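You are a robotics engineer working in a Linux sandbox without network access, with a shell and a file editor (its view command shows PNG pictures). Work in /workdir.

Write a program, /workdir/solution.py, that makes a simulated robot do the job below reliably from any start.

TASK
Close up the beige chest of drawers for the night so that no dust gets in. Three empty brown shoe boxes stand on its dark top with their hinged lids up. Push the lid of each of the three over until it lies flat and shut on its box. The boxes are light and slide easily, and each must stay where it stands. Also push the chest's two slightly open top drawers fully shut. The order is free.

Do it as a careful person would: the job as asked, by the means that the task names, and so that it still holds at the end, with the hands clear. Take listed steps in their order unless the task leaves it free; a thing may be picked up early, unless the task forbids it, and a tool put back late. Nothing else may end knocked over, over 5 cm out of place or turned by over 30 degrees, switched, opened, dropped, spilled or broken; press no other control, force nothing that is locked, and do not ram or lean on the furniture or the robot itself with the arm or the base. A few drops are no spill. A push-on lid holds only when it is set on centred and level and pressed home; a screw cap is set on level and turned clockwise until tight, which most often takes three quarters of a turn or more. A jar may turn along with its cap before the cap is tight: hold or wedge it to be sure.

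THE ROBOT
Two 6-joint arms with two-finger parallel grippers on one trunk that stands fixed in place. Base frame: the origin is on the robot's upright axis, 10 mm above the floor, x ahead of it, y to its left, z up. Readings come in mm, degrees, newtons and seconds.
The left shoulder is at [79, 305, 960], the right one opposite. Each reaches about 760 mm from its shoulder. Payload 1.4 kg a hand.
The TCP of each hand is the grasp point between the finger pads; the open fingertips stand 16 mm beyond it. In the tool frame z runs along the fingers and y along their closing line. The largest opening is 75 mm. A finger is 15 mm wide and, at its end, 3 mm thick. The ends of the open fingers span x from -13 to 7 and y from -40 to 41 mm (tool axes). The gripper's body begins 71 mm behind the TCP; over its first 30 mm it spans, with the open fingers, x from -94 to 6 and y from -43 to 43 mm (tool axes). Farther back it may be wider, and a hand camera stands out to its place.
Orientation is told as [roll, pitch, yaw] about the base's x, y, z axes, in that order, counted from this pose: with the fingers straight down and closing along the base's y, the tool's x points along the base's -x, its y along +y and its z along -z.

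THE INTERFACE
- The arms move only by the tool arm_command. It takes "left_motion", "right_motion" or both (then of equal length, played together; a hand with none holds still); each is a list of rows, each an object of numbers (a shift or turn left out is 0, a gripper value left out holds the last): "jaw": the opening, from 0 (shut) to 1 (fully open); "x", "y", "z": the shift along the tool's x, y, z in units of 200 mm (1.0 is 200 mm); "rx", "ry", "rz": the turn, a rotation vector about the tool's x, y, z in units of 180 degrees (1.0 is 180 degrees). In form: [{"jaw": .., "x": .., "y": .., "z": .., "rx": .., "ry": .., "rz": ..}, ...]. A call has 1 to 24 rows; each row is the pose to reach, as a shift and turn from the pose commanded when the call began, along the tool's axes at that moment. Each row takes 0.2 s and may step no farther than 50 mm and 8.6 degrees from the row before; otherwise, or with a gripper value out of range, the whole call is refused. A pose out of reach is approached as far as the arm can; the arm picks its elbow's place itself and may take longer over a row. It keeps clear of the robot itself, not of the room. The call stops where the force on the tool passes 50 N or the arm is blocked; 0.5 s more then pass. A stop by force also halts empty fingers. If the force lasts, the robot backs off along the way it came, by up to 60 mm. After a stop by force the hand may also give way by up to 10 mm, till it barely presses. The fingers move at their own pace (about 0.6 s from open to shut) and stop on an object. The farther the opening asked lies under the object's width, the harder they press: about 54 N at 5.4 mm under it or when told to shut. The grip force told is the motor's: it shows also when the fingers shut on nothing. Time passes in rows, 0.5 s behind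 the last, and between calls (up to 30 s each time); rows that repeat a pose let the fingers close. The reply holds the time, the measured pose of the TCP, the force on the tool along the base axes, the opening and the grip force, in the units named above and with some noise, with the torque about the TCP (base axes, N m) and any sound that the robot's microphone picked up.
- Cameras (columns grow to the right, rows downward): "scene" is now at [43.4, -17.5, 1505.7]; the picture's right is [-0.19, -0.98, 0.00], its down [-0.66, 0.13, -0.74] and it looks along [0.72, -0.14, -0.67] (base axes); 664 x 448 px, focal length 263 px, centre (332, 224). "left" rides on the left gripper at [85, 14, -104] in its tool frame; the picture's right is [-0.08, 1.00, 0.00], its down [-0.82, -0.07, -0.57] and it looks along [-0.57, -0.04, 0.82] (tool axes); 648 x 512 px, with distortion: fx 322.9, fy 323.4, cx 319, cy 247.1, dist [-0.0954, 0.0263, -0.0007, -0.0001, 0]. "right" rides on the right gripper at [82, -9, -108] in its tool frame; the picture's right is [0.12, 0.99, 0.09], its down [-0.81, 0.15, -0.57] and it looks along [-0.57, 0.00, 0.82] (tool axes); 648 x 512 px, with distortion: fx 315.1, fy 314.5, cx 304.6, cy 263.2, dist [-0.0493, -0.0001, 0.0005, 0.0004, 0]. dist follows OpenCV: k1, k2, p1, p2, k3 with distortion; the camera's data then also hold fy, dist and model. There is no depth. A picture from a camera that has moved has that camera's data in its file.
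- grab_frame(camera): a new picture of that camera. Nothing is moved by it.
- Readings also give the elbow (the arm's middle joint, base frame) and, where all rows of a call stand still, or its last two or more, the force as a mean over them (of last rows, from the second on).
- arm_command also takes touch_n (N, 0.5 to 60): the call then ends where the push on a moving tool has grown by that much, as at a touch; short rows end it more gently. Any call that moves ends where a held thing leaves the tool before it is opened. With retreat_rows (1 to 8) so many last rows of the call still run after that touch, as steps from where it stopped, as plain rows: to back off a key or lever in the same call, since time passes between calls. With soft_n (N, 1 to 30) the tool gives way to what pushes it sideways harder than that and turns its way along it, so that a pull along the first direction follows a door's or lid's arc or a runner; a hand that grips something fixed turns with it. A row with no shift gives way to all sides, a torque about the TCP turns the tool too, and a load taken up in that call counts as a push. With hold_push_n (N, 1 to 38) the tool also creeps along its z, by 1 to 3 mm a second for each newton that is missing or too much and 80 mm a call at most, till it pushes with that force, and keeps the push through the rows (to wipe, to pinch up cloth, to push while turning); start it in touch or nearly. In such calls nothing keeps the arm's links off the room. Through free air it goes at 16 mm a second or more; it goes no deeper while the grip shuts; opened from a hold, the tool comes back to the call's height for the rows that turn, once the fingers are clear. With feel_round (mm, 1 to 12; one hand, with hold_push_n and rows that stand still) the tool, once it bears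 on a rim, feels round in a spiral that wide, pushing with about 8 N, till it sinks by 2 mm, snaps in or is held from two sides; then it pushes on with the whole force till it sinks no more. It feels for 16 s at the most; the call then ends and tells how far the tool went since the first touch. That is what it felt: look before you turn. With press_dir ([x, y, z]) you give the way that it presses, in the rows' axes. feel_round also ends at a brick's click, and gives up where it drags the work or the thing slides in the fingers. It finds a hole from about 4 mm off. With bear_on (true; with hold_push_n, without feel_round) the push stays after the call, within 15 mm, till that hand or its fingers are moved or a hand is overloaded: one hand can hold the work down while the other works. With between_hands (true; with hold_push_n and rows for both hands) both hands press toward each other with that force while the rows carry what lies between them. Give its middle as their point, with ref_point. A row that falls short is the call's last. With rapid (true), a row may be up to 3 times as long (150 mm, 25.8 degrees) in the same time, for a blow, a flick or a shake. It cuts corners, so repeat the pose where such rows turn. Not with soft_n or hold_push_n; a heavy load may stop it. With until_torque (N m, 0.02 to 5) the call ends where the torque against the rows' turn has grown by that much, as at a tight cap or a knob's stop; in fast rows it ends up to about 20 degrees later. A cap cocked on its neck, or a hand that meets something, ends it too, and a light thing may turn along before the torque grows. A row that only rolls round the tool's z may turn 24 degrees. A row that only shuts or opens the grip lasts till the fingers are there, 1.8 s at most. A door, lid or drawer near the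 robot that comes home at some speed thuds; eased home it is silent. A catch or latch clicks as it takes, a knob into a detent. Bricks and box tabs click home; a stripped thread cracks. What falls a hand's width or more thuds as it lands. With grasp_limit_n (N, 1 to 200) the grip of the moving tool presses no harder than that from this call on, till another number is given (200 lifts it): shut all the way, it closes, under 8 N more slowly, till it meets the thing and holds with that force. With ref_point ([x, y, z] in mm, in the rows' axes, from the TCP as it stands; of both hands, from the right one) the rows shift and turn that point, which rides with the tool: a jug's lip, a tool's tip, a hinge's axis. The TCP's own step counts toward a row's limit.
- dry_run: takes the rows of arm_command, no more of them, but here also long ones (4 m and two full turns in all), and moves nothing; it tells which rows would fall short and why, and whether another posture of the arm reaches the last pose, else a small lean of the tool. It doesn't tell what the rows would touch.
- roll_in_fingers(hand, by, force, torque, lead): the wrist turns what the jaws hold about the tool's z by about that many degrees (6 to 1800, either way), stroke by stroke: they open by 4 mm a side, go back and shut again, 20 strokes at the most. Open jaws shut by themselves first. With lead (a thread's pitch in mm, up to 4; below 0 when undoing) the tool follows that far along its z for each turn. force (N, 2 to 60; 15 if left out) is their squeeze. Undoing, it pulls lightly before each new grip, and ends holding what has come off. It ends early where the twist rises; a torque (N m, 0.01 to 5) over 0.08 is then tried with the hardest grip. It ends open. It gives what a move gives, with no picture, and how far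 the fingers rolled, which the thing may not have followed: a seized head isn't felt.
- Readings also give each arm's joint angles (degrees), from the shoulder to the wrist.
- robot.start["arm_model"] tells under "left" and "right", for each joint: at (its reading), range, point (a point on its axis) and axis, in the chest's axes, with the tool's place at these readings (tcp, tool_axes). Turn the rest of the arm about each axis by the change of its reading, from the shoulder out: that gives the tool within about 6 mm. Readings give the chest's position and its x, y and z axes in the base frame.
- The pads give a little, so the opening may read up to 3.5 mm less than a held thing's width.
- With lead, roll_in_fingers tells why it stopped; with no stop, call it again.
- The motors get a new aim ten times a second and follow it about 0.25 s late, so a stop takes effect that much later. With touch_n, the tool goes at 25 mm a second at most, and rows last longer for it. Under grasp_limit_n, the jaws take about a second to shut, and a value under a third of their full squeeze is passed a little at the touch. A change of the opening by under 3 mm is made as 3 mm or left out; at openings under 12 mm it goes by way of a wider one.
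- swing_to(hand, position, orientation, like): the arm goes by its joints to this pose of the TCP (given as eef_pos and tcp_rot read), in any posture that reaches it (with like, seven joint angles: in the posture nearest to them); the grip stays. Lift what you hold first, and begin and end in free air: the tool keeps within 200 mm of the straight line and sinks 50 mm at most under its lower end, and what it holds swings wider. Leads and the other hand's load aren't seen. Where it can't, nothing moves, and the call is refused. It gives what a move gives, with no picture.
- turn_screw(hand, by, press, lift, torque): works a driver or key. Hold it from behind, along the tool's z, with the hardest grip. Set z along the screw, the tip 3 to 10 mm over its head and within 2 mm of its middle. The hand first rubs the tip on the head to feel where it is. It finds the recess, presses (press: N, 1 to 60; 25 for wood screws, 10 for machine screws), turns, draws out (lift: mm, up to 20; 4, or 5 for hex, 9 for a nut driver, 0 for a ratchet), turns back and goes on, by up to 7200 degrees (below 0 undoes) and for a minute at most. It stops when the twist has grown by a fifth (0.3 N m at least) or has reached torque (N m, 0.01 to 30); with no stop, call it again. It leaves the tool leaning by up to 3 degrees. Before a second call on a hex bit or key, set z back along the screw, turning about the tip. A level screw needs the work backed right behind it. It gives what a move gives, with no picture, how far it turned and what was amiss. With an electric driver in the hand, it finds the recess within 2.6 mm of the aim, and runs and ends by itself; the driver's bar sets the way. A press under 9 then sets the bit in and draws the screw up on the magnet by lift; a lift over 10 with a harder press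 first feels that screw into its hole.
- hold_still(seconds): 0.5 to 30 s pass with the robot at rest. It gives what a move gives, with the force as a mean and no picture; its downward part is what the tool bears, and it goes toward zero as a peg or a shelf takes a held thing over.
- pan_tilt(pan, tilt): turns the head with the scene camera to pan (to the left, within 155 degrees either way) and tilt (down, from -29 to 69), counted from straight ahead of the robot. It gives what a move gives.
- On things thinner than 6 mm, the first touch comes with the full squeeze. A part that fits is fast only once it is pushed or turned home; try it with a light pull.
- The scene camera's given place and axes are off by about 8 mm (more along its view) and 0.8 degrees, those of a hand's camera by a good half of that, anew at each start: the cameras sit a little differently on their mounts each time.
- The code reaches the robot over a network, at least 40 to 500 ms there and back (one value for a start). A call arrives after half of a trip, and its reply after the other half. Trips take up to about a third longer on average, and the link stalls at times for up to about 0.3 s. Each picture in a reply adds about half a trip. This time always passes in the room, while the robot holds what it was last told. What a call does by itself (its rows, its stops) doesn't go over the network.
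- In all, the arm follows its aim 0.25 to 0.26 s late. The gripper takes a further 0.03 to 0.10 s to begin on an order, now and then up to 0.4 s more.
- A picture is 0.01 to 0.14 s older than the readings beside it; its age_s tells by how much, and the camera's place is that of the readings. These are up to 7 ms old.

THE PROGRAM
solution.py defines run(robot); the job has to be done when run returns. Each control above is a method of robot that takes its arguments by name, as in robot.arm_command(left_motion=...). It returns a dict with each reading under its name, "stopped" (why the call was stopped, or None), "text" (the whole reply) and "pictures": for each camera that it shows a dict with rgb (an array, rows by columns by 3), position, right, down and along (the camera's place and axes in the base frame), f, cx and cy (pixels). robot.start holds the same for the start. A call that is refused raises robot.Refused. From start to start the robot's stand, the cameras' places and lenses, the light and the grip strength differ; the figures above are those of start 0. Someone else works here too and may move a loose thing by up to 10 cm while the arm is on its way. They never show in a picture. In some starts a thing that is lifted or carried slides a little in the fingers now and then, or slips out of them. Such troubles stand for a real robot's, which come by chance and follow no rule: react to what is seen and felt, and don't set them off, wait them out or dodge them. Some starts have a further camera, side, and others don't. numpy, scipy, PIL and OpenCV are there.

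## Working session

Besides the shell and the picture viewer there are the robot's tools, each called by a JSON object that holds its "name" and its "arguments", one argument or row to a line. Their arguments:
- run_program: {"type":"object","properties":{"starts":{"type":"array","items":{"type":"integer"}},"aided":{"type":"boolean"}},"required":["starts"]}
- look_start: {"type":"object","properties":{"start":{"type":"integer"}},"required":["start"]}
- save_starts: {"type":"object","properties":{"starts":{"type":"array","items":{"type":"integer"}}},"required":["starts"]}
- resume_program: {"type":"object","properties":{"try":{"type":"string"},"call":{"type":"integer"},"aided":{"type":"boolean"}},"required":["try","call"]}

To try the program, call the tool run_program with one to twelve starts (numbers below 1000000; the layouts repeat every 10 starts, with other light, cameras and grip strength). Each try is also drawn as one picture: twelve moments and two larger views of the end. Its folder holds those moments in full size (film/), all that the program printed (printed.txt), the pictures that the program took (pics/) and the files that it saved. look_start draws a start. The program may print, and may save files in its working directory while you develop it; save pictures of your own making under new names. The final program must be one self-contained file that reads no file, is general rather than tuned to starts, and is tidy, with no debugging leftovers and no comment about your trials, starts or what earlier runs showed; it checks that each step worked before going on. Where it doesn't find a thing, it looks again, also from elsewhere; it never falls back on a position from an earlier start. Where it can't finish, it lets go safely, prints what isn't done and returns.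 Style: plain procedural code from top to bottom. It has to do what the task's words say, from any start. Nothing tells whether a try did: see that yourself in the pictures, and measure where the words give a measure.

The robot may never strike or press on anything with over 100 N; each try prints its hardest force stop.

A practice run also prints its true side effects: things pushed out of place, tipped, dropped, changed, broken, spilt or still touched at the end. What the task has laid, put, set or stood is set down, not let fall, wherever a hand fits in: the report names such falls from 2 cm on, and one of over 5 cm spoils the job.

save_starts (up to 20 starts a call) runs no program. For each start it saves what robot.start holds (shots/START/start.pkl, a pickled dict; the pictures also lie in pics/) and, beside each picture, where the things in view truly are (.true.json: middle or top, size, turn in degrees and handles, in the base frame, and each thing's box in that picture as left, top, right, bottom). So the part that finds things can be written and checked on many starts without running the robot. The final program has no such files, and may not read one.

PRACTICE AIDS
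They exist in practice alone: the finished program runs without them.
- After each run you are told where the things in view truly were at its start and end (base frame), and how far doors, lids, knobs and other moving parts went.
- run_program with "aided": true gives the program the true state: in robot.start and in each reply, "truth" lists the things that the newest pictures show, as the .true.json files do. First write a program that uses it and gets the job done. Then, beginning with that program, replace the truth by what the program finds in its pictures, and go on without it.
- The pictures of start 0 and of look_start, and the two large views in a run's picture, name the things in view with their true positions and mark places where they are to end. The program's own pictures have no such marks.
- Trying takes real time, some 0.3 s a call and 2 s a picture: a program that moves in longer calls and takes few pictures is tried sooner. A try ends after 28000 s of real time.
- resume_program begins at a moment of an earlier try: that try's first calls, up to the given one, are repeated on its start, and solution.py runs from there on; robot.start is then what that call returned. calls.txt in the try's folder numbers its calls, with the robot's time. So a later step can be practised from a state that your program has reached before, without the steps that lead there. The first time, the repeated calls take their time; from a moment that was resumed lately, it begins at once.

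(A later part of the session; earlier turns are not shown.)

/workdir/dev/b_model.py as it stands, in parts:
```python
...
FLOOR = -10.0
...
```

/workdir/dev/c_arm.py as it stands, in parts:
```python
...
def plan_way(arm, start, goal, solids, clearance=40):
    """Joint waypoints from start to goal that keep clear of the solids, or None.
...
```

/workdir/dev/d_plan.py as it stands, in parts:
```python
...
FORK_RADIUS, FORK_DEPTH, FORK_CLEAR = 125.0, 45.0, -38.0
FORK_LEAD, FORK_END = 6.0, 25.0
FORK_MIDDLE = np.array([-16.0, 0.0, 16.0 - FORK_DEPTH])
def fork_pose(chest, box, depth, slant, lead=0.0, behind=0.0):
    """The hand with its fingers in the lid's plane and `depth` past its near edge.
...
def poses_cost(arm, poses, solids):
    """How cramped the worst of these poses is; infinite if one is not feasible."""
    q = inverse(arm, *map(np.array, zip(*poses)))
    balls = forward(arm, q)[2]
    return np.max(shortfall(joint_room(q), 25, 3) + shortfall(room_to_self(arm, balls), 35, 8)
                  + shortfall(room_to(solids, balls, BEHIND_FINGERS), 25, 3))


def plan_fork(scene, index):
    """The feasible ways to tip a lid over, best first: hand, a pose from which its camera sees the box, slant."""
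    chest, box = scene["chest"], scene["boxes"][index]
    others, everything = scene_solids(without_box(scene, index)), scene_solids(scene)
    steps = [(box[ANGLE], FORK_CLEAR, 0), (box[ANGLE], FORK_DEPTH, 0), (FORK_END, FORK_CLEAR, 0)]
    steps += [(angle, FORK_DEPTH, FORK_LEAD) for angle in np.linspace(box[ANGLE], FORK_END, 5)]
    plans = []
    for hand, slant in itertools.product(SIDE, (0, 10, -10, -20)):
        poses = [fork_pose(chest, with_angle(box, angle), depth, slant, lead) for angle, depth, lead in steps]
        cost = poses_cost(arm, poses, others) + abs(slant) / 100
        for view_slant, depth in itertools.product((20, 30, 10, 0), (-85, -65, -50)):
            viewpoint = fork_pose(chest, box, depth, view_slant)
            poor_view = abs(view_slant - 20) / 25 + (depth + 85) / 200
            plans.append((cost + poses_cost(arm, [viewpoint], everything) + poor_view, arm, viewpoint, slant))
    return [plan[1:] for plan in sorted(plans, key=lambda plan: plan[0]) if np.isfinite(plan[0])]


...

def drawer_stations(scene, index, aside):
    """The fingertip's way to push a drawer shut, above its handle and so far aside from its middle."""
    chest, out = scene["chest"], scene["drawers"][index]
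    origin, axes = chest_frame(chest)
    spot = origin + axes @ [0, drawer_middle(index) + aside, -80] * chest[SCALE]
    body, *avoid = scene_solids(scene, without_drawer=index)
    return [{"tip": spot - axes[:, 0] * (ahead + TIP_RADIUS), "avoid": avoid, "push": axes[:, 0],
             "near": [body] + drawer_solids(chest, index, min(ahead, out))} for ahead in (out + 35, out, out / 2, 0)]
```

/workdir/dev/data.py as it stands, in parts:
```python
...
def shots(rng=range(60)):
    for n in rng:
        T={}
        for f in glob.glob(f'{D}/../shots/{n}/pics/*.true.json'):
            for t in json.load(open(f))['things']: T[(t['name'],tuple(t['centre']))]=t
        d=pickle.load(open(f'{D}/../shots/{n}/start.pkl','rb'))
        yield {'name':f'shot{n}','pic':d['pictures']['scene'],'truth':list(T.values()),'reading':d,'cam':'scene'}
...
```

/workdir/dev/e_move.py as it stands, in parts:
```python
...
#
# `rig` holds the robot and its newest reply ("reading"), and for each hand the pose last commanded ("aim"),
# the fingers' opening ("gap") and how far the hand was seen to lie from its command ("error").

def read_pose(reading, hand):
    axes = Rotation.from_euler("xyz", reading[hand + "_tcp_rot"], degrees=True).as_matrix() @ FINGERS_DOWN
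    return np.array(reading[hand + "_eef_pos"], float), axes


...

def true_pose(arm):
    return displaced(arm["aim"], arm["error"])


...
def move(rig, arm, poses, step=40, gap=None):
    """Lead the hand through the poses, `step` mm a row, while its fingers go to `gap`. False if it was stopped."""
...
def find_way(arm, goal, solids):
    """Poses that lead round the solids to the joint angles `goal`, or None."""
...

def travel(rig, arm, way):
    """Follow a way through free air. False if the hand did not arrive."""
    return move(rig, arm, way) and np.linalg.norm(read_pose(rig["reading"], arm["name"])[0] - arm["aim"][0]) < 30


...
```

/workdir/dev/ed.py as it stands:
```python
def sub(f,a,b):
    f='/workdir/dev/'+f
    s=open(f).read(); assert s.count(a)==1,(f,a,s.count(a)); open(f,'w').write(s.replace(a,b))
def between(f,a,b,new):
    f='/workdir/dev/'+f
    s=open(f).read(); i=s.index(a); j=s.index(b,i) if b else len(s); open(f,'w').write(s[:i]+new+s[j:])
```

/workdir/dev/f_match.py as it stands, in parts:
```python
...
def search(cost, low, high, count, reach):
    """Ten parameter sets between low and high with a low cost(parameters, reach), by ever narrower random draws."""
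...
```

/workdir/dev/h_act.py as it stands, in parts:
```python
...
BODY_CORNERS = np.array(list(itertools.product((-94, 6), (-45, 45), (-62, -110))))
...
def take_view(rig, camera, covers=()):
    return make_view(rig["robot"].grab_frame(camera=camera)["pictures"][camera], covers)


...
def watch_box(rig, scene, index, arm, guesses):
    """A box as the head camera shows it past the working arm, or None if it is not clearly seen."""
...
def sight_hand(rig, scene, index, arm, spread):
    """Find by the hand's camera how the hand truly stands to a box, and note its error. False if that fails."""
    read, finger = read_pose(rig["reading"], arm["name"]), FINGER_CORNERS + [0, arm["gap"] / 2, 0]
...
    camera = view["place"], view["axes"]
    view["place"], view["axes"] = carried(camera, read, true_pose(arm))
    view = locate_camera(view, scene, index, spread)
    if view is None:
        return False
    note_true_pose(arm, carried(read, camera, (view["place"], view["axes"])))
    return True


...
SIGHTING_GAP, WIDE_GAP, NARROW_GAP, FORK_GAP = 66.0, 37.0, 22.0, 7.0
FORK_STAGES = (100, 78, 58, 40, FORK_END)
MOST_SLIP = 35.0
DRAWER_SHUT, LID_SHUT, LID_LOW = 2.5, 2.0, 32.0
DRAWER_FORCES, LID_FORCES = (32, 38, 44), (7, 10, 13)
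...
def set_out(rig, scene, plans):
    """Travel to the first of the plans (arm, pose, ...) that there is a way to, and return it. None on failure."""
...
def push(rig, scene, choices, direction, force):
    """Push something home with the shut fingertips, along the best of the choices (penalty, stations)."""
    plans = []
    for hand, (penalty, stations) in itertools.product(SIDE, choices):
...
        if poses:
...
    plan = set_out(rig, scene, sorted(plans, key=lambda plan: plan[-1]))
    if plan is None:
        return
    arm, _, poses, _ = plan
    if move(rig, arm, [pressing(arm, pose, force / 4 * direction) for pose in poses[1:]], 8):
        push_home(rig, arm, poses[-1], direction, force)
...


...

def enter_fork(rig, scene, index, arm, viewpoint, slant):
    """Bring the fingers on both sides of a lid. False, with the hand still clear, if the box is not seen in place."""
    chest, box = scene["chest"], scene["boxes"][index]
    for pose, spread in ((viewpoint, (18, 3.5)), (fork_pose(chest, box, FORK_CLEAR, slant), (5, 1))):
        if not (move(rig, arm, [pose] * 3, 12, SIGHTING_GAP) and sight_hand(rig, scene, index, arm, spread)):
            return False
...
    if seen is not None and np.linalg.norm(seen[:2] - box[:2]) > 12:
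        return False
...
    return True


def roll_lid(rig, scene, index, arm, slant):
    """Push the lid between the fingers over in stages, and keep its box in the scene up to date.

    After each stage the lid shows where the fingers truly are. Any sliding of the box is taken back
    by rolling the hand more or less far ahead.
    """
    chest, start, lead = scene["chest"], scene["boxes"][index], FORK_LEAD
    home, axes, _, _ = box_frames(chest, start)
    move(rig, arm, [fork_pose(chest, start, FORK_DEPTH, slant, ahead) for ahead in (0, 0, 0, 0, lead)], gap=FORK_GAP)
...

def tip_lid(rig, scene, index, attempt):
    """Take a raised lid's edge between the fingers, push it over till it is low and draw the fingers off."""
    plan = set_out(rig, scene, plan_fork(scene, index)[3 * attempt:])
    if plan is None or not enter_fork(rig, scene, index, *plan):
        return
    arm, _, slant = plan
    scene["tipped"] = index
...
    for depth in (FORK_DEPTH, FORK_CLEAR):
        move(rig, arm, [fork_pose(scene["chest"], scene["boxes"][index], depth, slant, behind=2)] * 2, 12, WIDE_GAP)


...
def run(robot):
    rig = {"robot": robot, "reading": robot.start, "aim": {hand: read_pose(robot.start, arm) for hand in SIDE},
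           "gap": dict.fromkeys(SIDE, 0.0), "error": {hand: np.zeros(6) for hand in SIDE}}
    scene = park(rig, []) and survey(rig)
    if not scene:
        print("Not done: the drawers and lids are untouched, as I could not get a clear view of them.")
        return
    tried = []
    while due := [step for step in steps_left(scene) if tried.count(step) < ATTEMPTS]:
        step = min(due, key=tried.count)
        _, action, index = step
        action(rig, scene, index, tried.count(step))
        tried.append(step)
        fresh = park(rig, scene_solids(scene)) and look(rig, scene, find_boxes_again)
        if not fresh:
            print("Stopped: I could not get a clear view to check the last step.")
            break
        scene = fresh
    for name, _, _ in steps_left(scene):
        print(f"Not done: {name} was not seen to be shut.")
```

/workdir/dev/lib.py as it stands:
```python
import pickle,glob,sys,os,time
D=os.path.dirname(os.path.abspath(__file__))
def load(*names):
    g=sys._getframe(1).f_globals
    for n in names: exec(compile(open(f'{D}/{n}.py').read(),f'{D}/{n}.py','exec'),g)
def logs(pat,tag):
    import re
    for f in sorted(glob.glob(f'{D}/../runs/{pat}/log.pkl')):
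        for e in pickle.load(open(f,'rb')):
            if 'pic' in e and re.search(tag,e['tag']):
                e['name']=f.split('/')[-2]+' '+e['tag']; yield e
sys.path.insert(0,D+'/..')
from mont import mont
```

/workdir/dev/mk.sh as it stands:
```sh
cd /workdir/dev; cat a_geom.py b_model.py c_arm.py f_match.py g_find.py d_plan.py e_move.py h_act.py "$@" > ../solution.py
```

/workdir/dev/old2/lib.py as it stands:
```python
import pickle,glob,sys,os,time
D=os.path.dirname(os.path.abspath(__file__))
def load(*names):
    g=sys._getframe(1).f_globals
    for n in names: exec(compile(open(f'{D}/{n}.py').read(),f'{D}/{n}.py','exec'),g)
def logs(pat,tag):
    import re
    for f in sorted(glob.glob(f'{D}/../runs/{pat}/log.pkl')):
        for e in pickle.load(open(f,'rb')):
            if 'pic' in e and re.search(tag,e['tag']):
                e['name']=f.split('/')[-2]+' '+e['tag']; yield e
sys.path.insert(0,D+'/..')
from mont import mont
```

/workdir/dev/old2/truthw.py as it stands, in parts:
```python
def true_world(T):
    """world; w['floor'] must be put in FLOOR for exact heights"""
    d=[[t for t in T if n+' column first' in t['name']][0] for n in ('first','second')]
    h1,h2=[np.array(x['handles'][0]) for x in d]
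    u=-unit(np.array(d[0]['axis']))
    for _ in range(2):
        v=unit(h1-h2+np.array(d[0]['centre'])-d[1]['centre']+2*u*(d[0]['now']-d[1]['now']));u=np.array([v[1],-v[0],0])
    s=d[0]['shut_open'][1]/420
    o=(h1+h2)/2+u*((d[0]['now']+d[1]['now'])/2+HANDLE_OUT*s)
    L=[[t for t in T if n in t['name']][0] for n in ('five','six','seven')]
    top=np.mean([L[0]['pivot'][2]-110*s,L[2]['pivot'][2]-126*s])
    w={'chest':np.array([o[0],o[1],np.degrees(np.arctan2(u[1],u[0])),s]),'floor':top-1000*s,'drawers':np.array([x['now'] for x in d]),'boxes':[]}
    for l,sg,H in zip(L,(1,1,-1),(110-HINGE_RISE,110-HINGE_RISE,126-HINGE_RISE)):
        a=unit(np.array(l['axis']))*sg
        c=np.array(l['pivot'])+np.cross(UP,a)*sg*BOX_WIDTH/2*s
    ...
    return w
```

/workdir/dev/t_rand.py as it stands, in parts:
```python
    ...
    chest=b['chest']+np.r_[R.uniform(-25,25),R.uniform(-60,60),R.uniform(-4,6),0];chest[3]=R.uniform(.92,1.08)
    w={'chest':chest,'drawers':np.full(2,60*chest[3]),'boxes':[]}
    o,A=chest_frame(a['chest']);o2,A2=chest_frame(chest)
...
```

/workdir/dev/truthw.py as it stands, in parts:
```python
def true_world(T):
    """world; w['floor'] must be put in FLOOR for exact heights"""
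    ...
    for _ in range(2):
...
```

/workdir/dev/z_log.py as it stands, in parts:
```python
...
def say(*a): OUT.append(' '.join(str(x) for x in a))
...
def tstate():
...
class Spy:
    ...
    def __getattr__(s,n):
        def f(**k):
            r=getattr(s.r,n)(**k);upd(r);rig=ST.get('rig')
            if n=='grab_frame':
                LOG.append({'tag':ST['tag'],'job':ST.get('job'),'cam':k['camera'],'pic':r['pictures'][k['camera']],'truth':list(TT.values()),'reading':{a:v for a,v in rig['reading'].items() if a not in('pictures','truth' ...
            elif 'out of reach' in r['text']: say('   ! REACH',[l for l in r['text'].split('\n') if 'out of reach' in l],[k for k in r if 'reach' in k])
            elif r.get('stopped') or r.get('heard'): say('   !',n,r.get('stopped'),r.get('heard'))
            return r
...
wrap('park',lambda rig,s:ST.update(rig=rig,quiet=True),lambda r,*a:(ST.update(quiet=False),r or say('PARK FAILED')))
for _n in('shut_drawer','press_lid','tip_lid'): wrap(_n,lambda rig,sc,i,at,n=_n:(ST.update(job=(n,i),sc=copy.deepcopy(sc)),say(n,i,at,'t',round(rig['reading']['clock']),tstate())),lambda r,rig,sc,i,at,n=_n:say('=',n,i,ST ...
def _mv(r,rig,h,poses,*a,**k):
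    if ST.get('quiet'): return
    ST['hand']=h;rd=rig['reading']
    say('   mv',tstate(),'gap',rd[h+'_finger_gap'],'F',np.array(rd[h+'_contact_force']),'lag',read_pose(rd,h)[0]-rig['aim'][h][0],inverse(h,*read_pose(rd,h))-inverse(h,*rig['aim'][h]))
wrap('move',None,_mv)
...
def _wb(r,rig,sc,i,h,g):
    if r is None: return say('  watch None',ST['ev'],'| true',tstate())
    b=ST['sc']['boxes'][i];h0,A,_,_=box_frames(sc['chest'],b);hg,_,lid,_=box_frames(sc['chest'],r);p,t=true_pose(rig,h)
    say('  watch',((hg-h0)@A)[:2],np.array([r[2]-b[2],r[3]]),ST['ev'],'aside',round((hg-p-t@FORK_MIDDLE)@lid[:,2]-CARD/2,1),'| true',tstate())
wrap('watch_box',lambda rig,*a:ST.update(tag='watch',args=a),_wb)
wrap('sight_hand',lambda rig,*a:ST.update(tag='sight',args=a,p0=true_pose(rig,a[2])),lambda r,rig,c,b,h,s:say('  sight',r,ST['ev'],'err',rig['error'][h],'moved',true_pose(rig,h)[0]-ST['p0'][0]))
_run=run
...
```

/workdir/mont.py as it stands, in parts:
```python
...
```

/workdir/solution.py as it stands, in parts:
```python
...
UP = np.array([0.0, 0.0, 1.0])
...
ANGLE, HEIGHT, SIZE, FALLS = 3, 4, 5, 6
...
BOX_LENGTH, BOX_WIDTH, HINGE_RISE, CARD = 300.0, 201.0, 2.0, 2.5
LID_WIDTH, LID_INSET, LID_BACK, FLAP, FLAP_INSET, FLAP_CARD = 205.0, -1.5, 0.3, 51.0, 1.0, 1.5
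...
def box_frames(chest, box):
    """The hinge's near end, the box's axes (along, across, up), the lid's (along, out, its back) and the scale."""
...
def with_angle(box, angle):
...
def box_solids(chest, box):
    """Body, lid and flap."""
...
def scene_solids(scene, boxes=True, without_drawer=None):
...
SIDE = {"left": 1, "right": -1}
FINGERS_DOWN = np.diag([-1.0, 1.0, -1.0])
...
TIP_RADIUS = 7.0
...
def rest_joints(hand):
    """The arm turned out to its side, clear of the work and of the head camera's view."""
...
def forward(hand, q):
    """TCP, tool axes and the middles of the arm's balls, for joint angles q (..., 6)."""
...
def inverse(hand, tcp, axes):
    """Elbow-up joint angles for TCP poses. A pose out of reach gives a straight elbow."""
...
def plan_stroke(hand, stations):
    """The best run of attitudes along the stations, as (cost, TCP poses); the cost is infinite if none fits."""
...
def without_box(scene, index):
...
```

```bash
cd /workdir/dev; python - <<'E'
from ed import *
sub('d_plan.py','FORK_LEAD, FORK_END = 6.0, 25.0','FORK_LEAD, FORK_END = 6.0, 30.0')
between('d_plan.py','def plan_fork','def drawer_stations','''def best_slant(scene, index, arm):
    """The slant with which this arm tips a lid most easily, as (cost, slant); the cost is infinite if it cannot."""
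    chest, box, others = scene["chest"], scene["boxes"][index], scene_solids(without_box(scene, index))
    steps = [(box[ANGLE], FORK_CLEAR, 0), (box[ANGLE], FORK_DEPTH, 0), (FORK_END, FORK_CLEAR, 0)]
    steps += [(angle, FORK_DEPTH, FORK_LEAD) for angle in np.linspace(box[ANGLE], FORK_END, 5)]
    choices = []
    for slant in (0, 10, -10, -20):
        poses = [fork_pose(chest, with_angle(box, angle), depth, slant, lead) for angle, depth, lead in steps]
        choices.append((poses_cost(arm, poses, others) + abs(slant) / 100, slant))
    return min(choices)


def plan_fork(scene, index, arms):
    """The arms that can tip a lid over, each with a pose from which its camera sees the box. The best come first."""
    plans = []
    for arm in arms:
        cost = best_slant(scene, index, arm)[0]
        for slant, depth in itertools.product((20, 30, 10, 0), (-85, -65, -50)):
            viewpoint = fork_pose(scene["chest"], scene["boxes"][index], depth, slant)
            poor_view = abs(slant - 20) / 25 + (depth + 85) / 200
            plans.append((arm, viewpoint, cost + poses_cost(arm, [viewpoint], scene_solids(scene)) + poor_view))
    return [plan[:2] for plan in sorted(plans, key=lambda plan: plan[-1]) if np.isfinite(plan[-1])]


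def press_stations(scene, index, depth):
    """The fingertip's way down with the middle of a low lid, `depth` from its near end."""
    chest, box = scene["chest"], scene["boxes"][index]
    others = [solid for other in without_box(scene, index)["boxes"] for solid in box_solids(chest, other)]
    stations = []
    for share, above in ((1, 50), (1, 1), (0.5, 1), (0, 1)):
        lowered = with_angle(box, share * box[ANGLE])
        hinge, _, lid, size = box_frames(chest, lowered)
        stations.append({"tip": hinge + lid @ [depth, 0.55 * LID_WIDTH * size, TIP_RADIUS] + above * UP,
                         "avoid": scene_solids(scene, boxes=False), "near": others + box_solids(chest, lowered)})
    return stations


''')
between('e_move.py','# `rig` holds','def read_pose','''# `rig` holds the "robot", its newest reply ("reading") and its two "arms".

''')
between('e_move.py','def travel',None,'''def travel(rig, arm, way, step=40):
    """Follow a way that ends in free air. False if the hand did not arrive; rows then count from where it is."""
    finished = move(rig, arm, way, step)
    reached = read_pose(rig["reading"], arm["name"])
    if np.linalg.norm(reached[0] - arm["aim"][0]) > 20:
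        arm["aim"] = reached
        return False
    return finished


def park(rig, solids):
    """Bring both arms to rest at the sides, with shut fingers. False if one did not get there."""
    robot = rig["robot"]
    for arm in rig["arms"]:
        rest = forward(arm, rest_joints(arm))[:2]
        if np.linalg.norm(true_pose(arm)[0] - rest[0]) < 20:
            continue
        ways = (find_way(arm, rest_joints(arm), solids) for _ in range(3))
        if not any(way and travel(rig, arm, way) for way in ways):
            return False
        move(rig, arm, [rest], gap=0)
        # Rows count from the robot's own last command: one absolute pose makes sure that "aim" is the same.
        place, axes = arm["aim"]
        angles = Rotation.from_matrix(axes @ FINGERS_DOWN).as_euler("xyz", degrees=True)
        try:
            rig["reading"] = robot.swing_to(hand=arm["name"], position=place.tolist(), orientation=angles.tolist())
        except robot.Refused:
            arm["aim"] = read_pose(rig["reading"], arm["name"])
    return True


''')
sub('h_act.py','view = take_view(rig, arm, [read[0] + part @ read[1].T for part in (BODY_CORNERS, finger, finger * [1, -1, 1])])',
'''covers = [read[0] + part @ read[1].T for part in (BODY_CORNERS, finger, finger * [1, -1, 1])]
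    view = take_view(rig, arm["name"], covers)''')
sub('h_act.py','FORK_STAGES = (100, 78, 58, 40, FORK_END)','FORK_STAGES = (100, 78, 58, 42)')
sub('h_act.py','2.5, 2.0, 32.0','2.5, 2.0, 42.0')
sub('h_act.py','''    for hand, (penalty, stations) in itertools.product(SIDE, choices):
        cost, poses = plan_stroke(arm, stations)
        if poses:
            plans.append((arm, poses[0], poses, cost + penalty))''','''    for arm, (penalty, stations) in itertools.product(rig["arms"], choices):
        cost, poses = plan_stroke(arm, stations)
        unsighted = 0 if arm["error"].any() else 0.5
        if poses:
            plans.append((arm, poses[0], poses, cost + penalty + unsighted))''')
sub('h_act.py','    move(rig, arm, poses[::-1], 20)','    travel(rig, arm, poses[::-1], 20)')
between('h_act.py','def enter_fork','def roll_lid','''def enter_fork(rig, scene, index, arm, slant):
    """Bring the fingers on both sides of a lid. False, with the hand still clear, if the box is not seen in place."""
    chest, box = scene["chest"], scene["boxes"][index]
    if not sight_from(rig, scene, index, arm, fork_pose(chest, box, FORK_CLEAR, slant), (5, 1)):
        return False
    seen = watch_box(rig, scene, index, arm, [box])
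    if seen is not None and np.linalg.norm(seen[:2] - box[:2]) > 12:
        return False
    move(rig, arm, [fork_pose(chest, box, FORK_DEPTH / 2, slant)], 7, WIDE_GAP)
    move(rig, arm, [fork_pose(chest, box, FORK_DEPTH, slant)], 7, NARROW_GAP)
    return True


''')
sub('h_act.py','def enter_fork','''def sight_from(rig, scene, index, arm, pose, spread):
    return move(rig, arm, [pose] * 3, 12, SIGHTING_GAP) and sight_hand(rig, scene, index, arm, spread)


def enter_fork''')
between('h_act.py','def tip_lid','def run','''def leave_fork(rig, scene, index, arm, slant):
    """Draw the fingers off a lid without dragging its box.

    A low lid is first pushed on by the upper finger alone, so that the box cannot be left hanging on the lower one.
    """
    chest, box = scene["chest"], scene["boxes"][index]
    if box[ANGLE] < FORK_STAGES[-1] + 8:
        lowered = with_angle(box, FORK_END)
        eased = [fork_pose(chest, each, FORK_DEPTH, slant, behind=(CARD - NARROW_GAP) / 2) for each in (box, lowered)]
        move(rig, arm, [eased[0]] * 2 + eased, 7, NARROW_GAP)
        box = scene["boxes"][index] = lowered
    for depth in (FORK_DEPTH, FORK_CLEAR):
        move(rig, arm, [fork_pose(chest, box, depth, slant, behind=2)] * 2, 12, WIDE_GAP)


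def tip_lid(rig, scene, index, attempt):
    """Take a raised lid's edge between the fingers, push it over till it is low and draw the fingers off."""
    plan = set_out(rig, scene, plan_fork(scene, index, rig["arms"])[3 * attempt:])
    if plan is None or not sight_from(rig, scene, index, *plan, (20, 3.5)):
        return
    arm = plan[0]
    cost, slant = best_slant(scene, index, arm)
    if np.isfinite(cost) and enter_fork(rig, scene, index, arm, slant):
        scene["tipped"], sighted = index, arm["error"].copy()
        roll_lid(rig, scene, index, arm, slant)
        leave_fork(rig, scene, index, arm, slant)
        arm["error"] = sighted


def steps_left(scene):
    """What is still open, as (name, action, index), in the order of work: drawers, raised lids, low lids."""
    drawers = [(f"top drawer {index + 1} from the left", shut_drawer, index)
               for index, out in enumerate(scene["drawers"]) if out > DRAWER_SHUT]
    lids = [(f"the lid of box {index + 1} from the left", tip_lid if box[ANGLE] > LID_LOW else press_lid, index)
            for index, box in enumerate(scene["boxes"]) if box[ANGLE] > LID_SHUT]
    return sorted(drawers + lids, key=lambda step: step[1] is press_lid)


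''')
between('h_act.py','    rig = {"robot"','    scene = park','''    arms = [{"name": name, "side": side, "aim": read_pose(robot.start, name), "gap": 0.0, "error": np.zeros(6)}
            for name, side in (("left", 1), ("right", -1))]
    rig = {"robot": robot, "reading": robot.start, "arms": arms}
''')
s=open('z_log.py').read()
s=s.replace("'aim':dict(rig['aim']),'error':copy.deepcopy(rig['error'])","'aim':{a['name']:a['aim'] for a in rig['arms']},'error':{a['name']:a['error'].copy() for a in rig['arms']}")
s=s.replace(",'err',rig['error'][ST.get('hand') or 'left']","")
s=s.replace("""    ST['hand']=h;rd=rig['reading']
    say('   mv',tstate(),'gap',rd[h+'_finger_gap'],'F',np.array(rd[h+'_contact_force']),'lag',read_pose(rd,h)[0]-rig['aim'][h][0],inverse(h,*read_pose(rd,h))-inverse(h,*rig['aim'][h]))""",
"""    arm=h;h=ST['hand']=arm['name'];rd=rig['reading']
    say('   mv',tstate(),'gap',rd[h+'_finger_gap'],'F',np.array(rd[h+'_contact_force']),'lag',read_pose(rd,h)[0]-arm['aim'][0],np.array(rd[h+'_joint angles']).round())""")
s=s.replace("true_pose(rig,","true_pose(").replace("rig['error'][h]","h['error']")
s=s.replace("""lid {w['boxes'][i][3]:.1f}\"""","""lid {w['boxes'][i][3]:.1f} up {w['z'][i]-w0['z'][i]:.0f}\"""")
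open('z_log.py','w').write(s)
sub('truthw.py',"'boxes':[]}","'boxes':[],'z':[l['pivot'][2] for l in L]}")
E
sh mk.sh; python -m pyflakes ../solution.py; awk 'length>120' ../solution.py; cat t_rand.py t_way.py
```

```text
from lib import *
load('a_geom','b_model','c_arm','f_match','g_find','d_plan','e_move','h_act','truthw','draw','data')
W=[true_world(e['truth']) for e in shots(range(11))]
R=np.random.default_rng(int(sys.argv[1]))
def best(choices):
    for h,(p,st) in itertools.product(SIDE,choices):
        if plan_stroke(h,st)[1]: return h[0]
    return 'X'
bad=0
for n in range(int(sys.argv[2])):
    a,b=W[R.integers(11)],W[R.integers(11)]
    chest=b['chest']+np.r_[R.uniform(-25,25),R.uniform(-60,60),R.uniform(-4,6),0];chest[3]=R.uniform(.92,1.08)
    w={'chest':chest,'drawers':np.full(2,60*chest[3]),'boxes':[]}
    o,A=chest_frame(a['chest']);o2,A2=chest_frame(chest)
    for x in a['boxes']:
        p=o2+A2@((np.r_[x[:2],o[2]]-o)@A)/a['chest'][3]*chest[3]
        w['boxes'].append(np.r_[p[:2],x[2]-a['chest'][2]+chest[2]+R.uniform(-1,1),x[3]+R.uniform(-3,3),x[4:]])
    out=[]
    for i in range(2):
        out.append(best([(0,drawer_stations(w,i,a)) for a in(0,-110,110,-180,180)]));w['drawers'][i]=0
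    for i in range(3):
        P=plan_fork(w,i);out.append('X' if not P else P[0][0][0]+str(sorted({p[2] for p in P})).replace(' ',''));w['boxes'][i][3]=25
        out.append(best([(0,press_stations(w,i,d)) for d in(135,100,65)]));w['boxes'][i][3]=0
    if 'X' in out or any(o[1:]=='[20]' for o in out): bad+=1;print(chest,*out,np.array(w['boxes'])[:,1:3].round().ravel())
print('bad',bad)
from lib import *
load('a_geom','b_model','c_arm','f_match','g_find','d_plan','e_move','h_act','truthw','draw','data')
def test(name,hand,pose,w):
    S=scene_solids(w);q=inverse(hand,*pose);o=[]
    for a,b in((rest_joints(hand),q),(q,rest_joints(hand))):
        t=time.time();way=plan_way(hand,a,b,S)
        o.append('NONE' if way is None else f"{len(way)}/{sum(np.abs(y-x).max() for x,y in zip(way,way[1:])):.0f}/{time.time()-t:.1f}")
    return name+hand[0]+' '+' '.join(o)
def best(choices):
    P=[(c+p,h,poses[0]) for h,(p,st) in itertools.product(SIDE,choices) for c,poses in [plan_stroke(h,st)] if poses]
    return min(P,key=lambda x:x[0])[1:]
for e in shots(range(int(sys.argv[1]),int(sys.argv[2]))):
    w=true_world(e['truth']);FLOOR=w['floor'];o=[]
    for i in range(2):
        o.append(test('D',*best([(abs(a)/400,drawer_stations(w,i,a)) for a in(0,-110,110,-180,180)]),w));w['drawers'][i]=0
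    for i in range(3):
        hand,vp,slant=plan_fork(w,i)[0];o.append(test('V',hand,vp,w))
        w['boxes'][i][3]=25;o.append(test('E',hand,fork_pose(w['chest'],w['boxes'][i],FORK_CLEAR,slant),w))
        o.append(test('P',*best([((150-d)/80,press_stations(w,i,d)) for d in(135,100,65)]),w));w['boxes'][i][3]=0
    print(e['name'],' | '.join(o))
python3.13: No module named pyflakes
```

```bash
cd /workdir/dev; cat > t_rand.py <<'E'
from lib import *
load('a_geom','b_model','c_arm','f_match','g_find','d_plan','e_move','h_act','truthw','draw','data')
W=[true_world(e['truth']) for e in shots(range(60))]
R=np.random.default_rng(int(sys.argv[1]))
def ways(arm,pose,both=True):
    S=scene_solids(w);q=inverse(arm,*pose)
    return '' if plan_way(arm,q,rest_joints(arm),S) is not None else 'W'
def best(choices):
    P=sorted([(c+p,k,a,poses) for a,(k,(p,st)) in itertools.product(arms,enumerate(choices)) for c,poses in [plan_stroke(a,st)] if poses],key=lambda x:x[0])
    if not P: return 'X'
    c,k,a,poses=P[0];return f"{a['name'][0]}{k}:{c:.1f}/{np.degrees(np.arcsin(-poses[-1][1][2,2])):.0f}"+ways(a,poses[0])
bad=0
for n in range(int(sys.argv[2])):
    k=R.integers(len(W));w=copy.deepcopy(W[k]);FLOOR=w['floor']
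    arms=[{"name":nm,"side":s,"error":np.r_[R.normal(size=3)*[20,12,12],0,0,0]} for nm,s in(("left",1),("right",-1))]
    out=[];w['drawers'][:]=0
    for i in range(3):
        P=plan_fork(w,i,arms)
        if P:
            a,vp=P[0];c,s=best_slant(w,i,a);o=f"{a['name'][0]}{s}:{c:.1f}"+ways(a,vp)
        w['boxes'][i][3]=31
        out.append(o+ways(a,fork_pose(w['chest'],w['boxes'][i],FORK_CLEAR,s)) if P else 'X')
    for i in range(3):
        out.append(best([((150-d)/80,press_stations(w,i,d)) for d in(135,100,65)]));w['boxes'][i][3]=0
    b=any('X' in o or 'W' in o for o in out);bad+=b
    if b or n<6: print(k,round(w['chest'][3],2),*out,*[a['error'][:3].round() for a in arms],flush=True)
print('bad',bad)
E
(OMP_NUM_THREADS=1 timeout 550 python t_rand.py 1 60 > /tmp/r1.txt 2>&1 &) ; OMP_NUM_THREADS=1 timeout 550 python t_rand.py 2 60 > /tmp/r2.txt 2>&1; sleep 15; cat /tmp/r1.txt /tmp/r2.txt
```

```text
28 0.95 l0:0.0 l0:0.0 r0:0.0 l1:0.7/28 r2:1.1/20 r1:0.7/28 [ 16.   4. -16.] [18.  5. -6.]
30 1.0 l0:0.0 r0:0.8 r0:0.3 l1:0.7/28 r1:0.7/28 r0:0.5/36 [12.  4.  4.] [ 1.  7. -9.]
27 1.03 r0:0.0 r0:0.0 r-10:0.1 r2:1.2/20 r1:1.0/28 r2:1.2/20 [-10.   7.   0.] [-6. -9. -3.]
47 1.03 r-10:0.1 r0:0.1 r-10:0.1 r2:1.3/28 r1:1.0/28 r2:1.2/20 [ 0. -3. 16.] [ 20. -33. -23.]
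17 1.03 r-10:0.1 r0:0.4 r-10:0.1 r1:1.0/36 r1:0.7/28 r1:1.0/36 [-8.  3.  3.] [ 42. -13.  -5.]
32 0.96 l0:0.4 l-10:0.4 l0:0.5 l0:0.3/44 l0:0.4/52 l0:0.4/36 [41.  8.  8.] [-10. -20.   2.]
bad 0
50 0.92 l0:0.0 l0:0.0 r10:1.0 l0:0.5/44 r0:0.3/44 r0:0.3/52 [-10.  -5. -29.] [36. 14. -4.]
15 0.93 l0:0.0 l0:0.1 l-10:0.2 l0:0.4/44 l0:0.4/36 l0:0.5/36 [15.  3. -7.] [20. -4. -4.]
40 0.92 l10:0.1 l0:0.0 r10:0.6 l0:0.3/44 r0:0.4/44 r0:0.3/52 [ 9. -1.  7.] [-12.   2. -11.]
40 0.92 l10:0.1 l0:0.0 r-10:0.9 l0:0.3/44 r0:0.3/44 r0:0.3/52 [17.  2.  4.] [  8. -12.   9.]
13 0.97 l0:0.0 l-20:0.3 l0:0.4 l0:0.7/44 l0:0.6/44 l1:0.8/28 [-33. -21. -18.] [17.  2. 13.]
28 0.95 l0:0.0 l0:0.0 r0:0.0 l1:0.7/28 r2:1.2/20 r1:0.7/28 [14.  3.  3.] [ -3.  10. -14.]
bad 0
```

```bash
cd /workdir/dev; sh mk.sh truthw.py z_log.py; cat > brief2.py <<'E'
import sys,re,glob
for d in sorted(sum((glob.glob('/workdir/runs/'+p) for p in sys.argv[1:]),[])):
    print('##',d.split('/')[-1]);job='';mv=[]
    for l in open(d+'/trace.txt'):
        l=re.sub(r' +',' ',l.rstrip()).replace('[ ','[').replace(' ]',']')
        m=re.search(r'near \[(\S+) (\S+)\] yaw (\S+) lid (\S+) up (\S+)',l)
        st=m and '{3:.0f}°({0:.0f},{1:.0f},{2:.0f})'.format(*map(float,m.groups())).replace('-0,','0,').replace('-0)','0)')+(f'^{m[5]}' if abs(float(m[5]))>1 else '')
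        if re.match('tip_lid|press_lid|shut_dr',l): job=' '.join(l.split()[:3]);mv=[]
        elif l.startswith('= '):
            if not(job.startswith('shut') and job.endswith('0') and '0.0' in l): print(job,l.split()[3][0],*mv,l[-9:] if job.startswith('shut') else '')
        elif l.startswith(' sight'):
            x=re.search(r'\[\S+ (\S+)\] err \[(.*?)\]',l);mv.append(('S' if 'True' in l else 'SFAIL')+f"{float(x[1]):.0f}"+('' if any(k[0]=='S' for k in mv) else str([round(float(v)) for v in x[2].split()[:3]]).replace(' ','')))
        elif l.startswith(' watch None'): mv.append('wNone')
        elif l.startswith(' mv') and st and st not in mv: mv.append(st)
        elif 'FAIL' in l or l.startswith(' look None') or (l.startswith(' !') and 'None thud' not in l): print(l[:170])
E
```

```text
(no output)
```

{"name": "run_program", "arguments": {
  "starts": [2909,2010,0,26,27,32],
  "aided": true
}}

```text
start 2909: the program ran to its end; ended at 307 s after 140 calls; force stops 0; side effects: none; picture: runs/025_start2909/film.png
truly, at the start (base frame, mm): size thirty-five praia box lid middle [574.0, 206.0, 1171.0], turned to 89.9 degrees (shut 0.0, open 165.0); size thirty-seven praia box lid middle [572.0, -143.0, 1186.0], turned to 93.0 degrees (shut 0.0, open 165.0); size thirty-six praia box lid middle [584.0, -89.0, 1169.0], turned to 101.8 degrees (shut 0.0, open 165.0); insole chest second column first drawer middle [579.0, -206.0, 789.0], slid to 57.4 (shut 0.0, open 402.0); insole chest first column first drawer middle [575.0, 260.0, 789.0], slid to 57.4 (shut 0.0, open 402.0); insole middle [559.0, -322.0, 736.0], turned -177.0 degrees; shoe box middle [578.0, -241.0, 1011.0], turned 4.0 degrees; insole middle [558.0, -207.0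, 736.0], turned -179.0 degrees; shoe box middle [573.0, 299.0, 1003.0], turned -180.0 degrees; insole middle [557.0, -92.0, 736.0], turned -178.0 degrees; insole middle [553.0, 375.0, 736.0], turned -178.0 degrees
truly, at the end (base frame, mm): size thirty-five praia box lid middle [568.0, 326.0, 1053.0], turned to -0.0 degrees (shut 0.0, open 165.0); size thirty-seven praia box lid middle [584.0, -260.0, 1068.0], turned to -0.0 degrees (shut 0.0, open 165.0); size thirty-six praia box lid middle [584.0, 45.0, 1053.0], turned to -0.0 degrees (shut 0.0, open 165.0); insole chest second column first drawer middle [636.0, -206.0, 789.0], slid to -0.0 (shut 0.0, open 402.0); insole chest first column first drawer middle [632.0, 261.0, 789.0], slid to -0.0 (shut 0.0, open 402.0)
truly, parts that move: size thirty-five praia box lid turns from 0 (shut) to 165 (open) degrees: 89.9 at the start, -0 to 89.9 on the way, -0 at the end; size thirty-seven praia box lid turns from 0 (shut) to 165 (open) degrees: 93 at the start, -0 to 93 on the way, -0 at the end; size thirty-six praia box lid turns from 0 (shut) to 165 (open) degrees: 101.8 at the start, -0 to 101.9 on the way, -0 at the end; insole chest second column first drawer slides from 0 (shut) to 402 (open) mm: 57.4 at the start, -0 to 57.4 on the way, -0 at the end; insole chest first column first drawer slides from 0 (shut) to 402 (open) mm: 57.4 at the start, -0 to 57.4 on the way, -0 at the end; insole chest first column second drawer slides from 0 (shut) to 402 (open) mm: 0 at the start, 0 to 0 on the way, 0 at the end; insole chest second column second drawer slides from 0 (shut) to 402 (open) mm: 0 at the start, 0 to 0 on the way, 0 at the end
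END [-0. -0.] [-0. -0. -0.] moved [11.1  1.3  3. ] yaw [-5.1 -1.7  1.8]

start 2010: the program ran to its end; ended at 317 s after 131 calls; force stops 0; side effects: none; picture: runs/025_start2010/film.png
truly, at the start (base frame, mm): size thirty-five praia box lid middle [591.0, 78.0, 1219.0], turned to 85.2 degrees (shut 0.0, open 165.0); size thirty-seven praia box lid middle [546.0, -271.0, 1235.0], turned to 93.0 degrees (shut 0.0, open 165.0); size thirty-six praia box lid middle [575.0, -218.0, 1219.0], turned to 90.1 degrees (shut 0.0, open 165.0); insole chest second column first drawer middle [547.0, -360.0, 820.0], slid to 60.0 (shut 0.0, open 420.0); insole chest first column first drawer middle [605.0, 125.0, 820.0], slid to 60.0 (shut 0.0, open 420.0); soda crystals tub middle [447.0, -615.0, 1053.0], turned -8.0 degrees; lid middle [447.0, -615.0, 1114.0], turned -8.0 degrees; shoe box middle [541.0, -374.0, 1052.0], turned -3.0 degrees; insole middle [512.0, -476.0, 765.0], turned 176.0 degrees; shoe box middle [614.0, 161.0, 1044.0], turned 165.0 degrees; insole middle [526.0, -357.0, 765.0], turned 174.0 degrees; insole middle [598.0, 246.0, 765.0], turned 174.0 degrees
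truly, at the end (base frame, mm): size thirty-five praia box lid middle [634.0, 192.0, 1096.0], turned to -0.0 degrees (shut 0.0, open 165.0); size thirty-seven praia box lid middle [546.0, -391.0, 1112.0], turned to -0.0 degrees (shut 0.0, open 165.0); size thirty-six praia box lid middle [577.0, -103.0, 1096.0], turned to -0.0 degrees (shut 0.0, open 165.0); insole chest second column first drawer middle [607.0, -367.0, 820.0], slid to -0.0 (shut 0.0, open 420.0); insole chest first column first drawer middle [665.0, 118.0, 820.0], slid to -0.0 (shut 0.0, open 420.0); soda crystals tub middle [447.0, -615.0, 1053.0], turned -8.0 degrees; lid middle [447.0, -615.0, 1114.0], turned -8.0 degrees
truly, parts that move: size thirty-five praia box lid turns from 0 (shut) to 165 (open) degrees: 85.2 at the start, -0 to 85.2 on the way, -0 at the end; size thirty-seven praia box lid turns from 0 (shut) to 165 (open) degrees: 93 at the start, -0 to 93 on the way, -0 at the end; size thirty-six praia box lid turns from 0 (shut) to 165 (open) degrees: 90.1 at the start, -0 to 90.1 on the way, -0 at the end; insole chest second column first drawer slides from 0 (shut) to 420 (open) mm: 60 at the start, -0 to 60 on the way, -0 at the end; insole chest first column first drawer slides from 0 (shut) to 420 (open) mm: 60 at the start, -0 to 60 on the way, -0 at the end; insole chest first column second drawer slides from 0 (shut) to 420 (open) mm: 0 at the start, 0 to 0 on the way, 0 at the end; insole chest third column first drawer slides from 0 (shut) to 420 (open) mm: 0 at the start, 0 to 0 on the way, 0 at the end; insole chest second column second drawer slides from 0 (shut) to 420 (open) mm: 0 at the start, 0 to 0 on the way, 0 at the end
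END [-0. -0.] [-0. -0. -0.] moved [19.1  0.2  5.4] yaw [-6.2 -2.9  4.6]

start 0: the program ran to its end; ended at 284 s after 134 calls; force stops 0; side effects: none; picture: runs/025_start0/film.png
truly, at the start (base frame, mm): size thirty-five praia box lid middle [591.0, 78.0, 1219.0], turned to 85.2 degrees (shut 0.0, open 165.0); size thirty-seven praia box lid middle [546.0, -271.0, 1235.0], turned to 93.0 degrees (shut 0.0, open 165.0); size thirty-six praia box lid middle [575.0, -218.0, 1219.0], turned to 90.1 degrees (shut 0.0, open 165.0); insole chest second column first drawer middle [547.0, -360.0, 820.0], slid to 60.0 (shut 0.0, open 420.0); insole chest first column first drawer middle [605.0, 125.0, 820.0], slid to 60.0 (shut 0.0, open 420.0); soda crystals tub middle [447.0, -615.0, 1053.0], turned -8.0 degrees; lid middle [447.0, -615.0, 1114.0], turned -8.0 degrees; shoe box middle [541.0, -374.0, 1052.0], turned -3.0 degrees; insole middle [512.0, -476.0, 765.0], turned 176.0 degrees; shoe box middle [614.0, 161.0, 1044.0], turned 165.0 degrees; insole middle [526.0, -357.0, 765.0], turned 174.0 degrees; insole middle [598.0, 246.0, 765.0], turned 174.0 degrees
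truly, at the end (base frame, mm): size thirty-five praia box lid middle [618.0, 178.0, 1096.0], turned to -0.0 degrees (shut 0.0, open 165.0); size thirty-seven praia box lid middle [540.0, -386.0, 1112.0], turned to -0.0 degrees (shut 0.0, open 165.0); size thirty-six praia box lid middle [576.0, -101.0, 1096.0], turned to -0.0 degrees (shut 0.0, open 165.0); insole chest second column first drawer middle [607.0, -367.0, 820.0], slid to -0.0 (shut 0.0, open 420.0); insole chest first column first drawer middle [665.0, 118.0, 820.0], slid to -0.0 (shut 0.0, open 420.0); soda crystals tub middle [447.0, -615.0, 1053.0], turned -8.0 degrees; lid middle [447.0, -615.0, 1114.0], turned -8.0 degrees
truly, parts that move: size thirty-five praia box lid turns from 0 (shut) to 165 (open) degrees: 85.2 at the start, -0 to 85.2 on the way, -0 at the end; size thirty-seven praia box lid turns from 0 (shut) to 165 (open) degrees: 93 at the start, -0 to 93 on the way, -0 at the end; size thirty-six praia box lid turns from 0 (shut) to 165 (open) degrees: 90.1 at the start, -0 to 90.1 on the way, -0 at the end; insole chest second column first drawer slides from 0 (shut) to 420 (open) mm: 60 at the start, -0 to 60 on the way, -0 at the end; insole chest first column first drawer slides from 0 (shut) to 420 (open) mm: 60 at the start, -0 to 60 on the way, -0 at the end; insole chest first column second drawer slides from 0 (shut) to 420 (open) mm: 0 at the start, 0 to 0 on the way, 0 at the end; insole chest third column first drawer slides from 0 (shut) to 420 (open) mm: 0 at the start, 0 to 0 on the way, 0 at the end; insole chest second column second drawer slides from 0 (shut) to 420 (open) mm: 0 at the start, 0 to 0 on the way, 0 at the end
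END [-0. -0.] [-0. -0. -0.] moved [2.1 2.2 7. ] yaw [-2.5 -1.1  0.6]

start 26: the program ran to its end; ended at 278 s after 130 calls; force stops 0; side effects: none; picture: runs/025_start26/film.png
truly, at the start (base frame, mm): size thirty-five praia box lid middle [548.0, 464.0, 1143.0], turned to 87.1 degrees (shut 0.0, open 165.0); size thirty-seven praia box lid middle [552.0, 93.0, 1156.0], turned to 79.9 degrees (shut 0.0, open 165.0); size thirty-six praia box lid middle [553.0, 193.0, 1143.0], turned to 85.5 degrees (shut 0.0, open 165.0); insole chest second column first drawer middle [559.0, 55.0, 775.0], slid to 55.4 (shut 0.0, open 388.0); insole chest first column first drawer middle [544.0, 506.0, 775.0], slid to 55.4 (shut 0.0, open 388.0); shoe box middle [542.0, 548.0, 982.0], turned -176.0 degrees; insole chest third column first drawer middle [629.0, -393.0, 775.0], slid to 0.0 (shut 0.0, open 388.0); insole middle [542.0, -56.0, 724.0], turned -175.0 degrees; shoe box middle [551.0, 274.0, 982.0], turned -178.0 degrees; shoe box middle [561.0, 23.0, 989.0], turned 8.0 degrees; insole middle [524.0, 505.0, 724.0], turned -179.0 degrees; insole middle [528.0, 394.0, 724.0], turned -179.0 degrees; insole middle [521.0, 616.0, 724.0], turned -177.0 degrees; insole middle [539.0, 55.0, 724.0], turned -177.0 degrees
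truly, at the end (base frame, mm): size thirty-five praia box lid middle [540.0, 561.0, 1030.0], turned to -0.0 degrees (shut 0.0, open 165.0); size thirty-seven praia box lid middle [564.0, 0.0, 1045.0], turned to -0.0 degrees (shut 0.0, open 165.0); size thirty-six praia box lid middle [562.0, 298.0, 1030.0], turned to -0.0 degrees (shut 0.0, open 165.0); insole chest second column first drawer middle [614.0, 57.0, 775.0], slid to -0.0 (shut 0.0, open 388.0); insole chest first column first drawer middle [599.0, 507.0, 775.0], slid to -0.0 (shut 0.0, open 388.0)
truly, parts that move: size thirty-five praia box lid turns from 0 (shut) to 165 (open) degrees: 87.1 at the start, -0 to 87.1 on the way, -0 at the end; size thirty-seven praia box lid turns from 0 (shut) to 165 (open) degrees: 79.9 at the start, -0 to 79.9 on the way, -0 at the end; size thirty-six praia box lid turns from 0 (shut) to 165 (open) degrees: 85.5 at the start, -0 to 85.5 on the way, -0 at the end; insole chest second column first drawer slides from 0 (shut) to 388 (open) mm: 55.4 at the start, -0 to 55.4 on the way, -0 at the end; insole chest first column first drawer slides from 0 (shut) to 388 (open) mm: 55.4 at the start, -0 to 55.4 on the way, -0 at the end; insole chest third column first drawer slides from 0 (shut) to 388 (open) mm: 0 at the start, 0 to 0 on the way, 0 at the end; insole chest first column second drawer slides from 0 (shut) to 388 (open) mm: 0 at the start, 0 to 0 on the way, 0 at the end; insole chest third column second drawer slides from 0 (shut) to 388 (open) mm: 0 at the start, 0 to 0 on the way, 0 at the end
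END [-0. -0.] [-0. -0. -0.] moved [ 4.  12.7  5.9] yaw [-4.  -3.4  4.6]

start 27: the program ran to its end; ended at 286 s after 130 calls; force stops 0; side effects: none; picture: runs/025_start27/film.png
truly, at the start (base frame, mm): size thirty-five praia box lid middle [594.0, -130.0, 1263.0], turned to 91.8 degrees (shut 0.0, open 165.0); size thirty-seven praia box lid middle [583.0, -514.0, 1277.0], turned to 80.1 degrees (shut 0.0, open 165.0); size thirty-six praia box lid middle [600.0, -424.0, 1263.0], turned to 91.1 degrees (shut 0.0, open 165.0); insole chest second column first drawer middle [579.0, -568.0, 854.0], slid to 61.5 (shut 0.0, open 431.0); insole chest first column first drawer middle [593.0, -68.0, 854.0], slid to 61.5 (shut 0.0, open 431.0); shoe box middle [576.0, -592.0, 1091.0], turned -5.0 degrees; shoe box middle [594.0, -323.0, 1083.0], turned -176.0 degrees; insole middle [560.0, -445.0, 797.0], turned 179.0 degrees; insole middle [557.0, -568.0, 797.0], turned 179.0 degrees; insole middle [574.0, 55.0, 797.0], turned 180.0 degrees; shoe box middle [601.0, -27.0, 1083.0], turned 176.0 degrees
truly, at the end (base frame, mm): size thirty-five praia box lid middle [601.0, -24.0, 1137.0], turned to -0.0 degrees (shut 0.0, open 165.0); size thirty-seven praia box lid middle [576.0, -590.0, 1153.0], turned to -0.0 degrees (shut 0.0, open 165.0); size thirty-six praia box lid middle [592.0, -317.0, 1137.0], turned to -0.0 degrees (shut 0.0, open 165.0); insole chest second column first drawer middle [641.0, -570.0, 854.0], slid to -0.0 (shut 0.0, open 431.0); insole chest first column first drawer middle [654.0, -70.0, 854.0], slid to -0.0 (shut 0.0, open 431.0)
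truly, parts that move: size thirty-five praia box lid turns from 0 (shut) to 165 (open) degrees: 91.8 at the start, -0 to 91.8 on the way, -0 at the end; size thirty-seven praia box lid turns from 0 (shut) to 165 (open) degrees: 80.1 at the start, -0 to 80.2 on the way, -0 at the end; size thirty-six praia box lid turns from 0 (shut) to 165 (open) degrees: 91.1 at the start, -0 to 91.1 on the way, -0 at the end; insole chest second column first drawer slides from 0 (shut) to 431 (open) mm: 61.5 at the start, -0 to 61.5 on the way, -0 at the end; insole chest first column first drawer slides from 0 (shut) to 431 (open) mm: 61.5 at the start, -0 to 61.5 on the way, -0 at the end; insole chest first column second drawer slides from 0 (shut) to 431 (open) mm: 0 at the start, 0 to 0 on the way, 0 at the end; insole chest second column second drawer slides from 0 (shut) to 431 (open) mm: 0 at the start, 0 to 0 on the way, 0 at the end
END [-0. -0.] [-0. -0. -0.] moved [16.1 12.9 21. ] yaw [-0.6 -1.7  0. ]

start 32: the program ran to its end; ended at 327 s after 132 calls; force stops 0; side effects: none; picture: runs/025_start32/film.png
truly, at the start (base frame, mm): size thirty-five praia box lid middle [520.0, 433.0, 1185.0], turned to 97.0 degrees (shut 0.0, open 165.0); size thirty-seven praia box lid middle [552.0, 96.0, 1201.0], turned to 93.0 degrees (shut 0.0, open 165.0); size thirty-six praia box lid middle [552.0, 184.0, 1185.0], turned to 85.3 degrees (shut 0.0, open 165.0); insole chest second column first drawer middle [537.0, 28.0, 803.0], slid to 57.5 (shut 0.0, open 403.0); insole chest first column first drawer middle [517.0, 495.0, 803.0], slid to 57.5 (shut 0.0, open 403.0); shoe box middle [514.0, 540.0, 1018.0], turned -177.0 degrees; water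 bottle middle [507.0, -216.0, 1068.0], turned -121.0 degrees; lid middle [507.0, -216.0, 1167.0], turned -121.0 degrees; insole middle [496.0, 494.0, 750.0], turned -179.0 degrees; insole middle [492.0, 609.0, 750.0], turned -176.0 degrees; insole chest third column first drawer middle [614.0, -437.0, 803.0], slid to 0.0 (shut 0.0, open 403.0)
truly, at the end (base frame, mm): size thirty-five praia box lid middle [516.0, 557.0, 1068.0], turned to -0.0 degrees (shut 0.0, open 165.0); size thirty-seven praia box lid middle [545.0, -12.0, 1083.0], turned to -0.0 degrees (shut 0.0, open 165.0); size thirty-six praia box lid middle [531.0, 282.0, 1068.0], turned to -0.0 degrees (shut 0.0, open 165.0); insole chest second column first drawer middle [594.0, 30.0, 803.0], slid to -0.0 (shut 0.0, open 403.0); insole chest first column first drawer middle [575.0, 498.0, 803.0], slid to -0.0 (shut 0.0, open 403.0); shoe box middle [517.0, 539.0, 1018.0], turned -177.0 degrees
truly, parts that move: size thirty-five praia box lid turns from 0 (shut) to 165 (open) degrees: 97 at the start, -0 to 97 on the way, -0 at the end; size thirty-seven praia box lid turns from 0 (shut) to 165 (open) degrees: 93 at the start, -0 to 93 on the way, -0 at the end; size thirty-six praia box lid turns from 0 (shut) to 165 (open) degrees: 85.3 at the start, -0 to 85.3 on the way, -0 at the end; insole chest second column first drawer slides from 0 (shut) to 403 (open) mm: 57.5 at the start, -0 to 57.5 on the way, -0 at the end; insole chest first column first drawer slides from 0 (shut) to 403 (open) mm: 57.5 at the start, -0 to 57.5 on the way, -0 at the end; insole chest third column first drawer slides from 0 (shut) to 403 (open) mm: 0 at the start, 0 to 0 on the way, 0 at the end; insole chest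 first column second drawer slides from 0 (shut) to 403 (open) mm: 0 at the start, 0 to 0 on the way, 0 at the end; insole chest second column second drawer slides from 0 (shut) to 403 (open) mm: 0 at the start, 0 to 0 on the way, 0 at the end
END [-0. -0.] [-0. -0. -0.] moved [2.9 2.5 8.8] yaw [-1.1  0.6  2.9]
```

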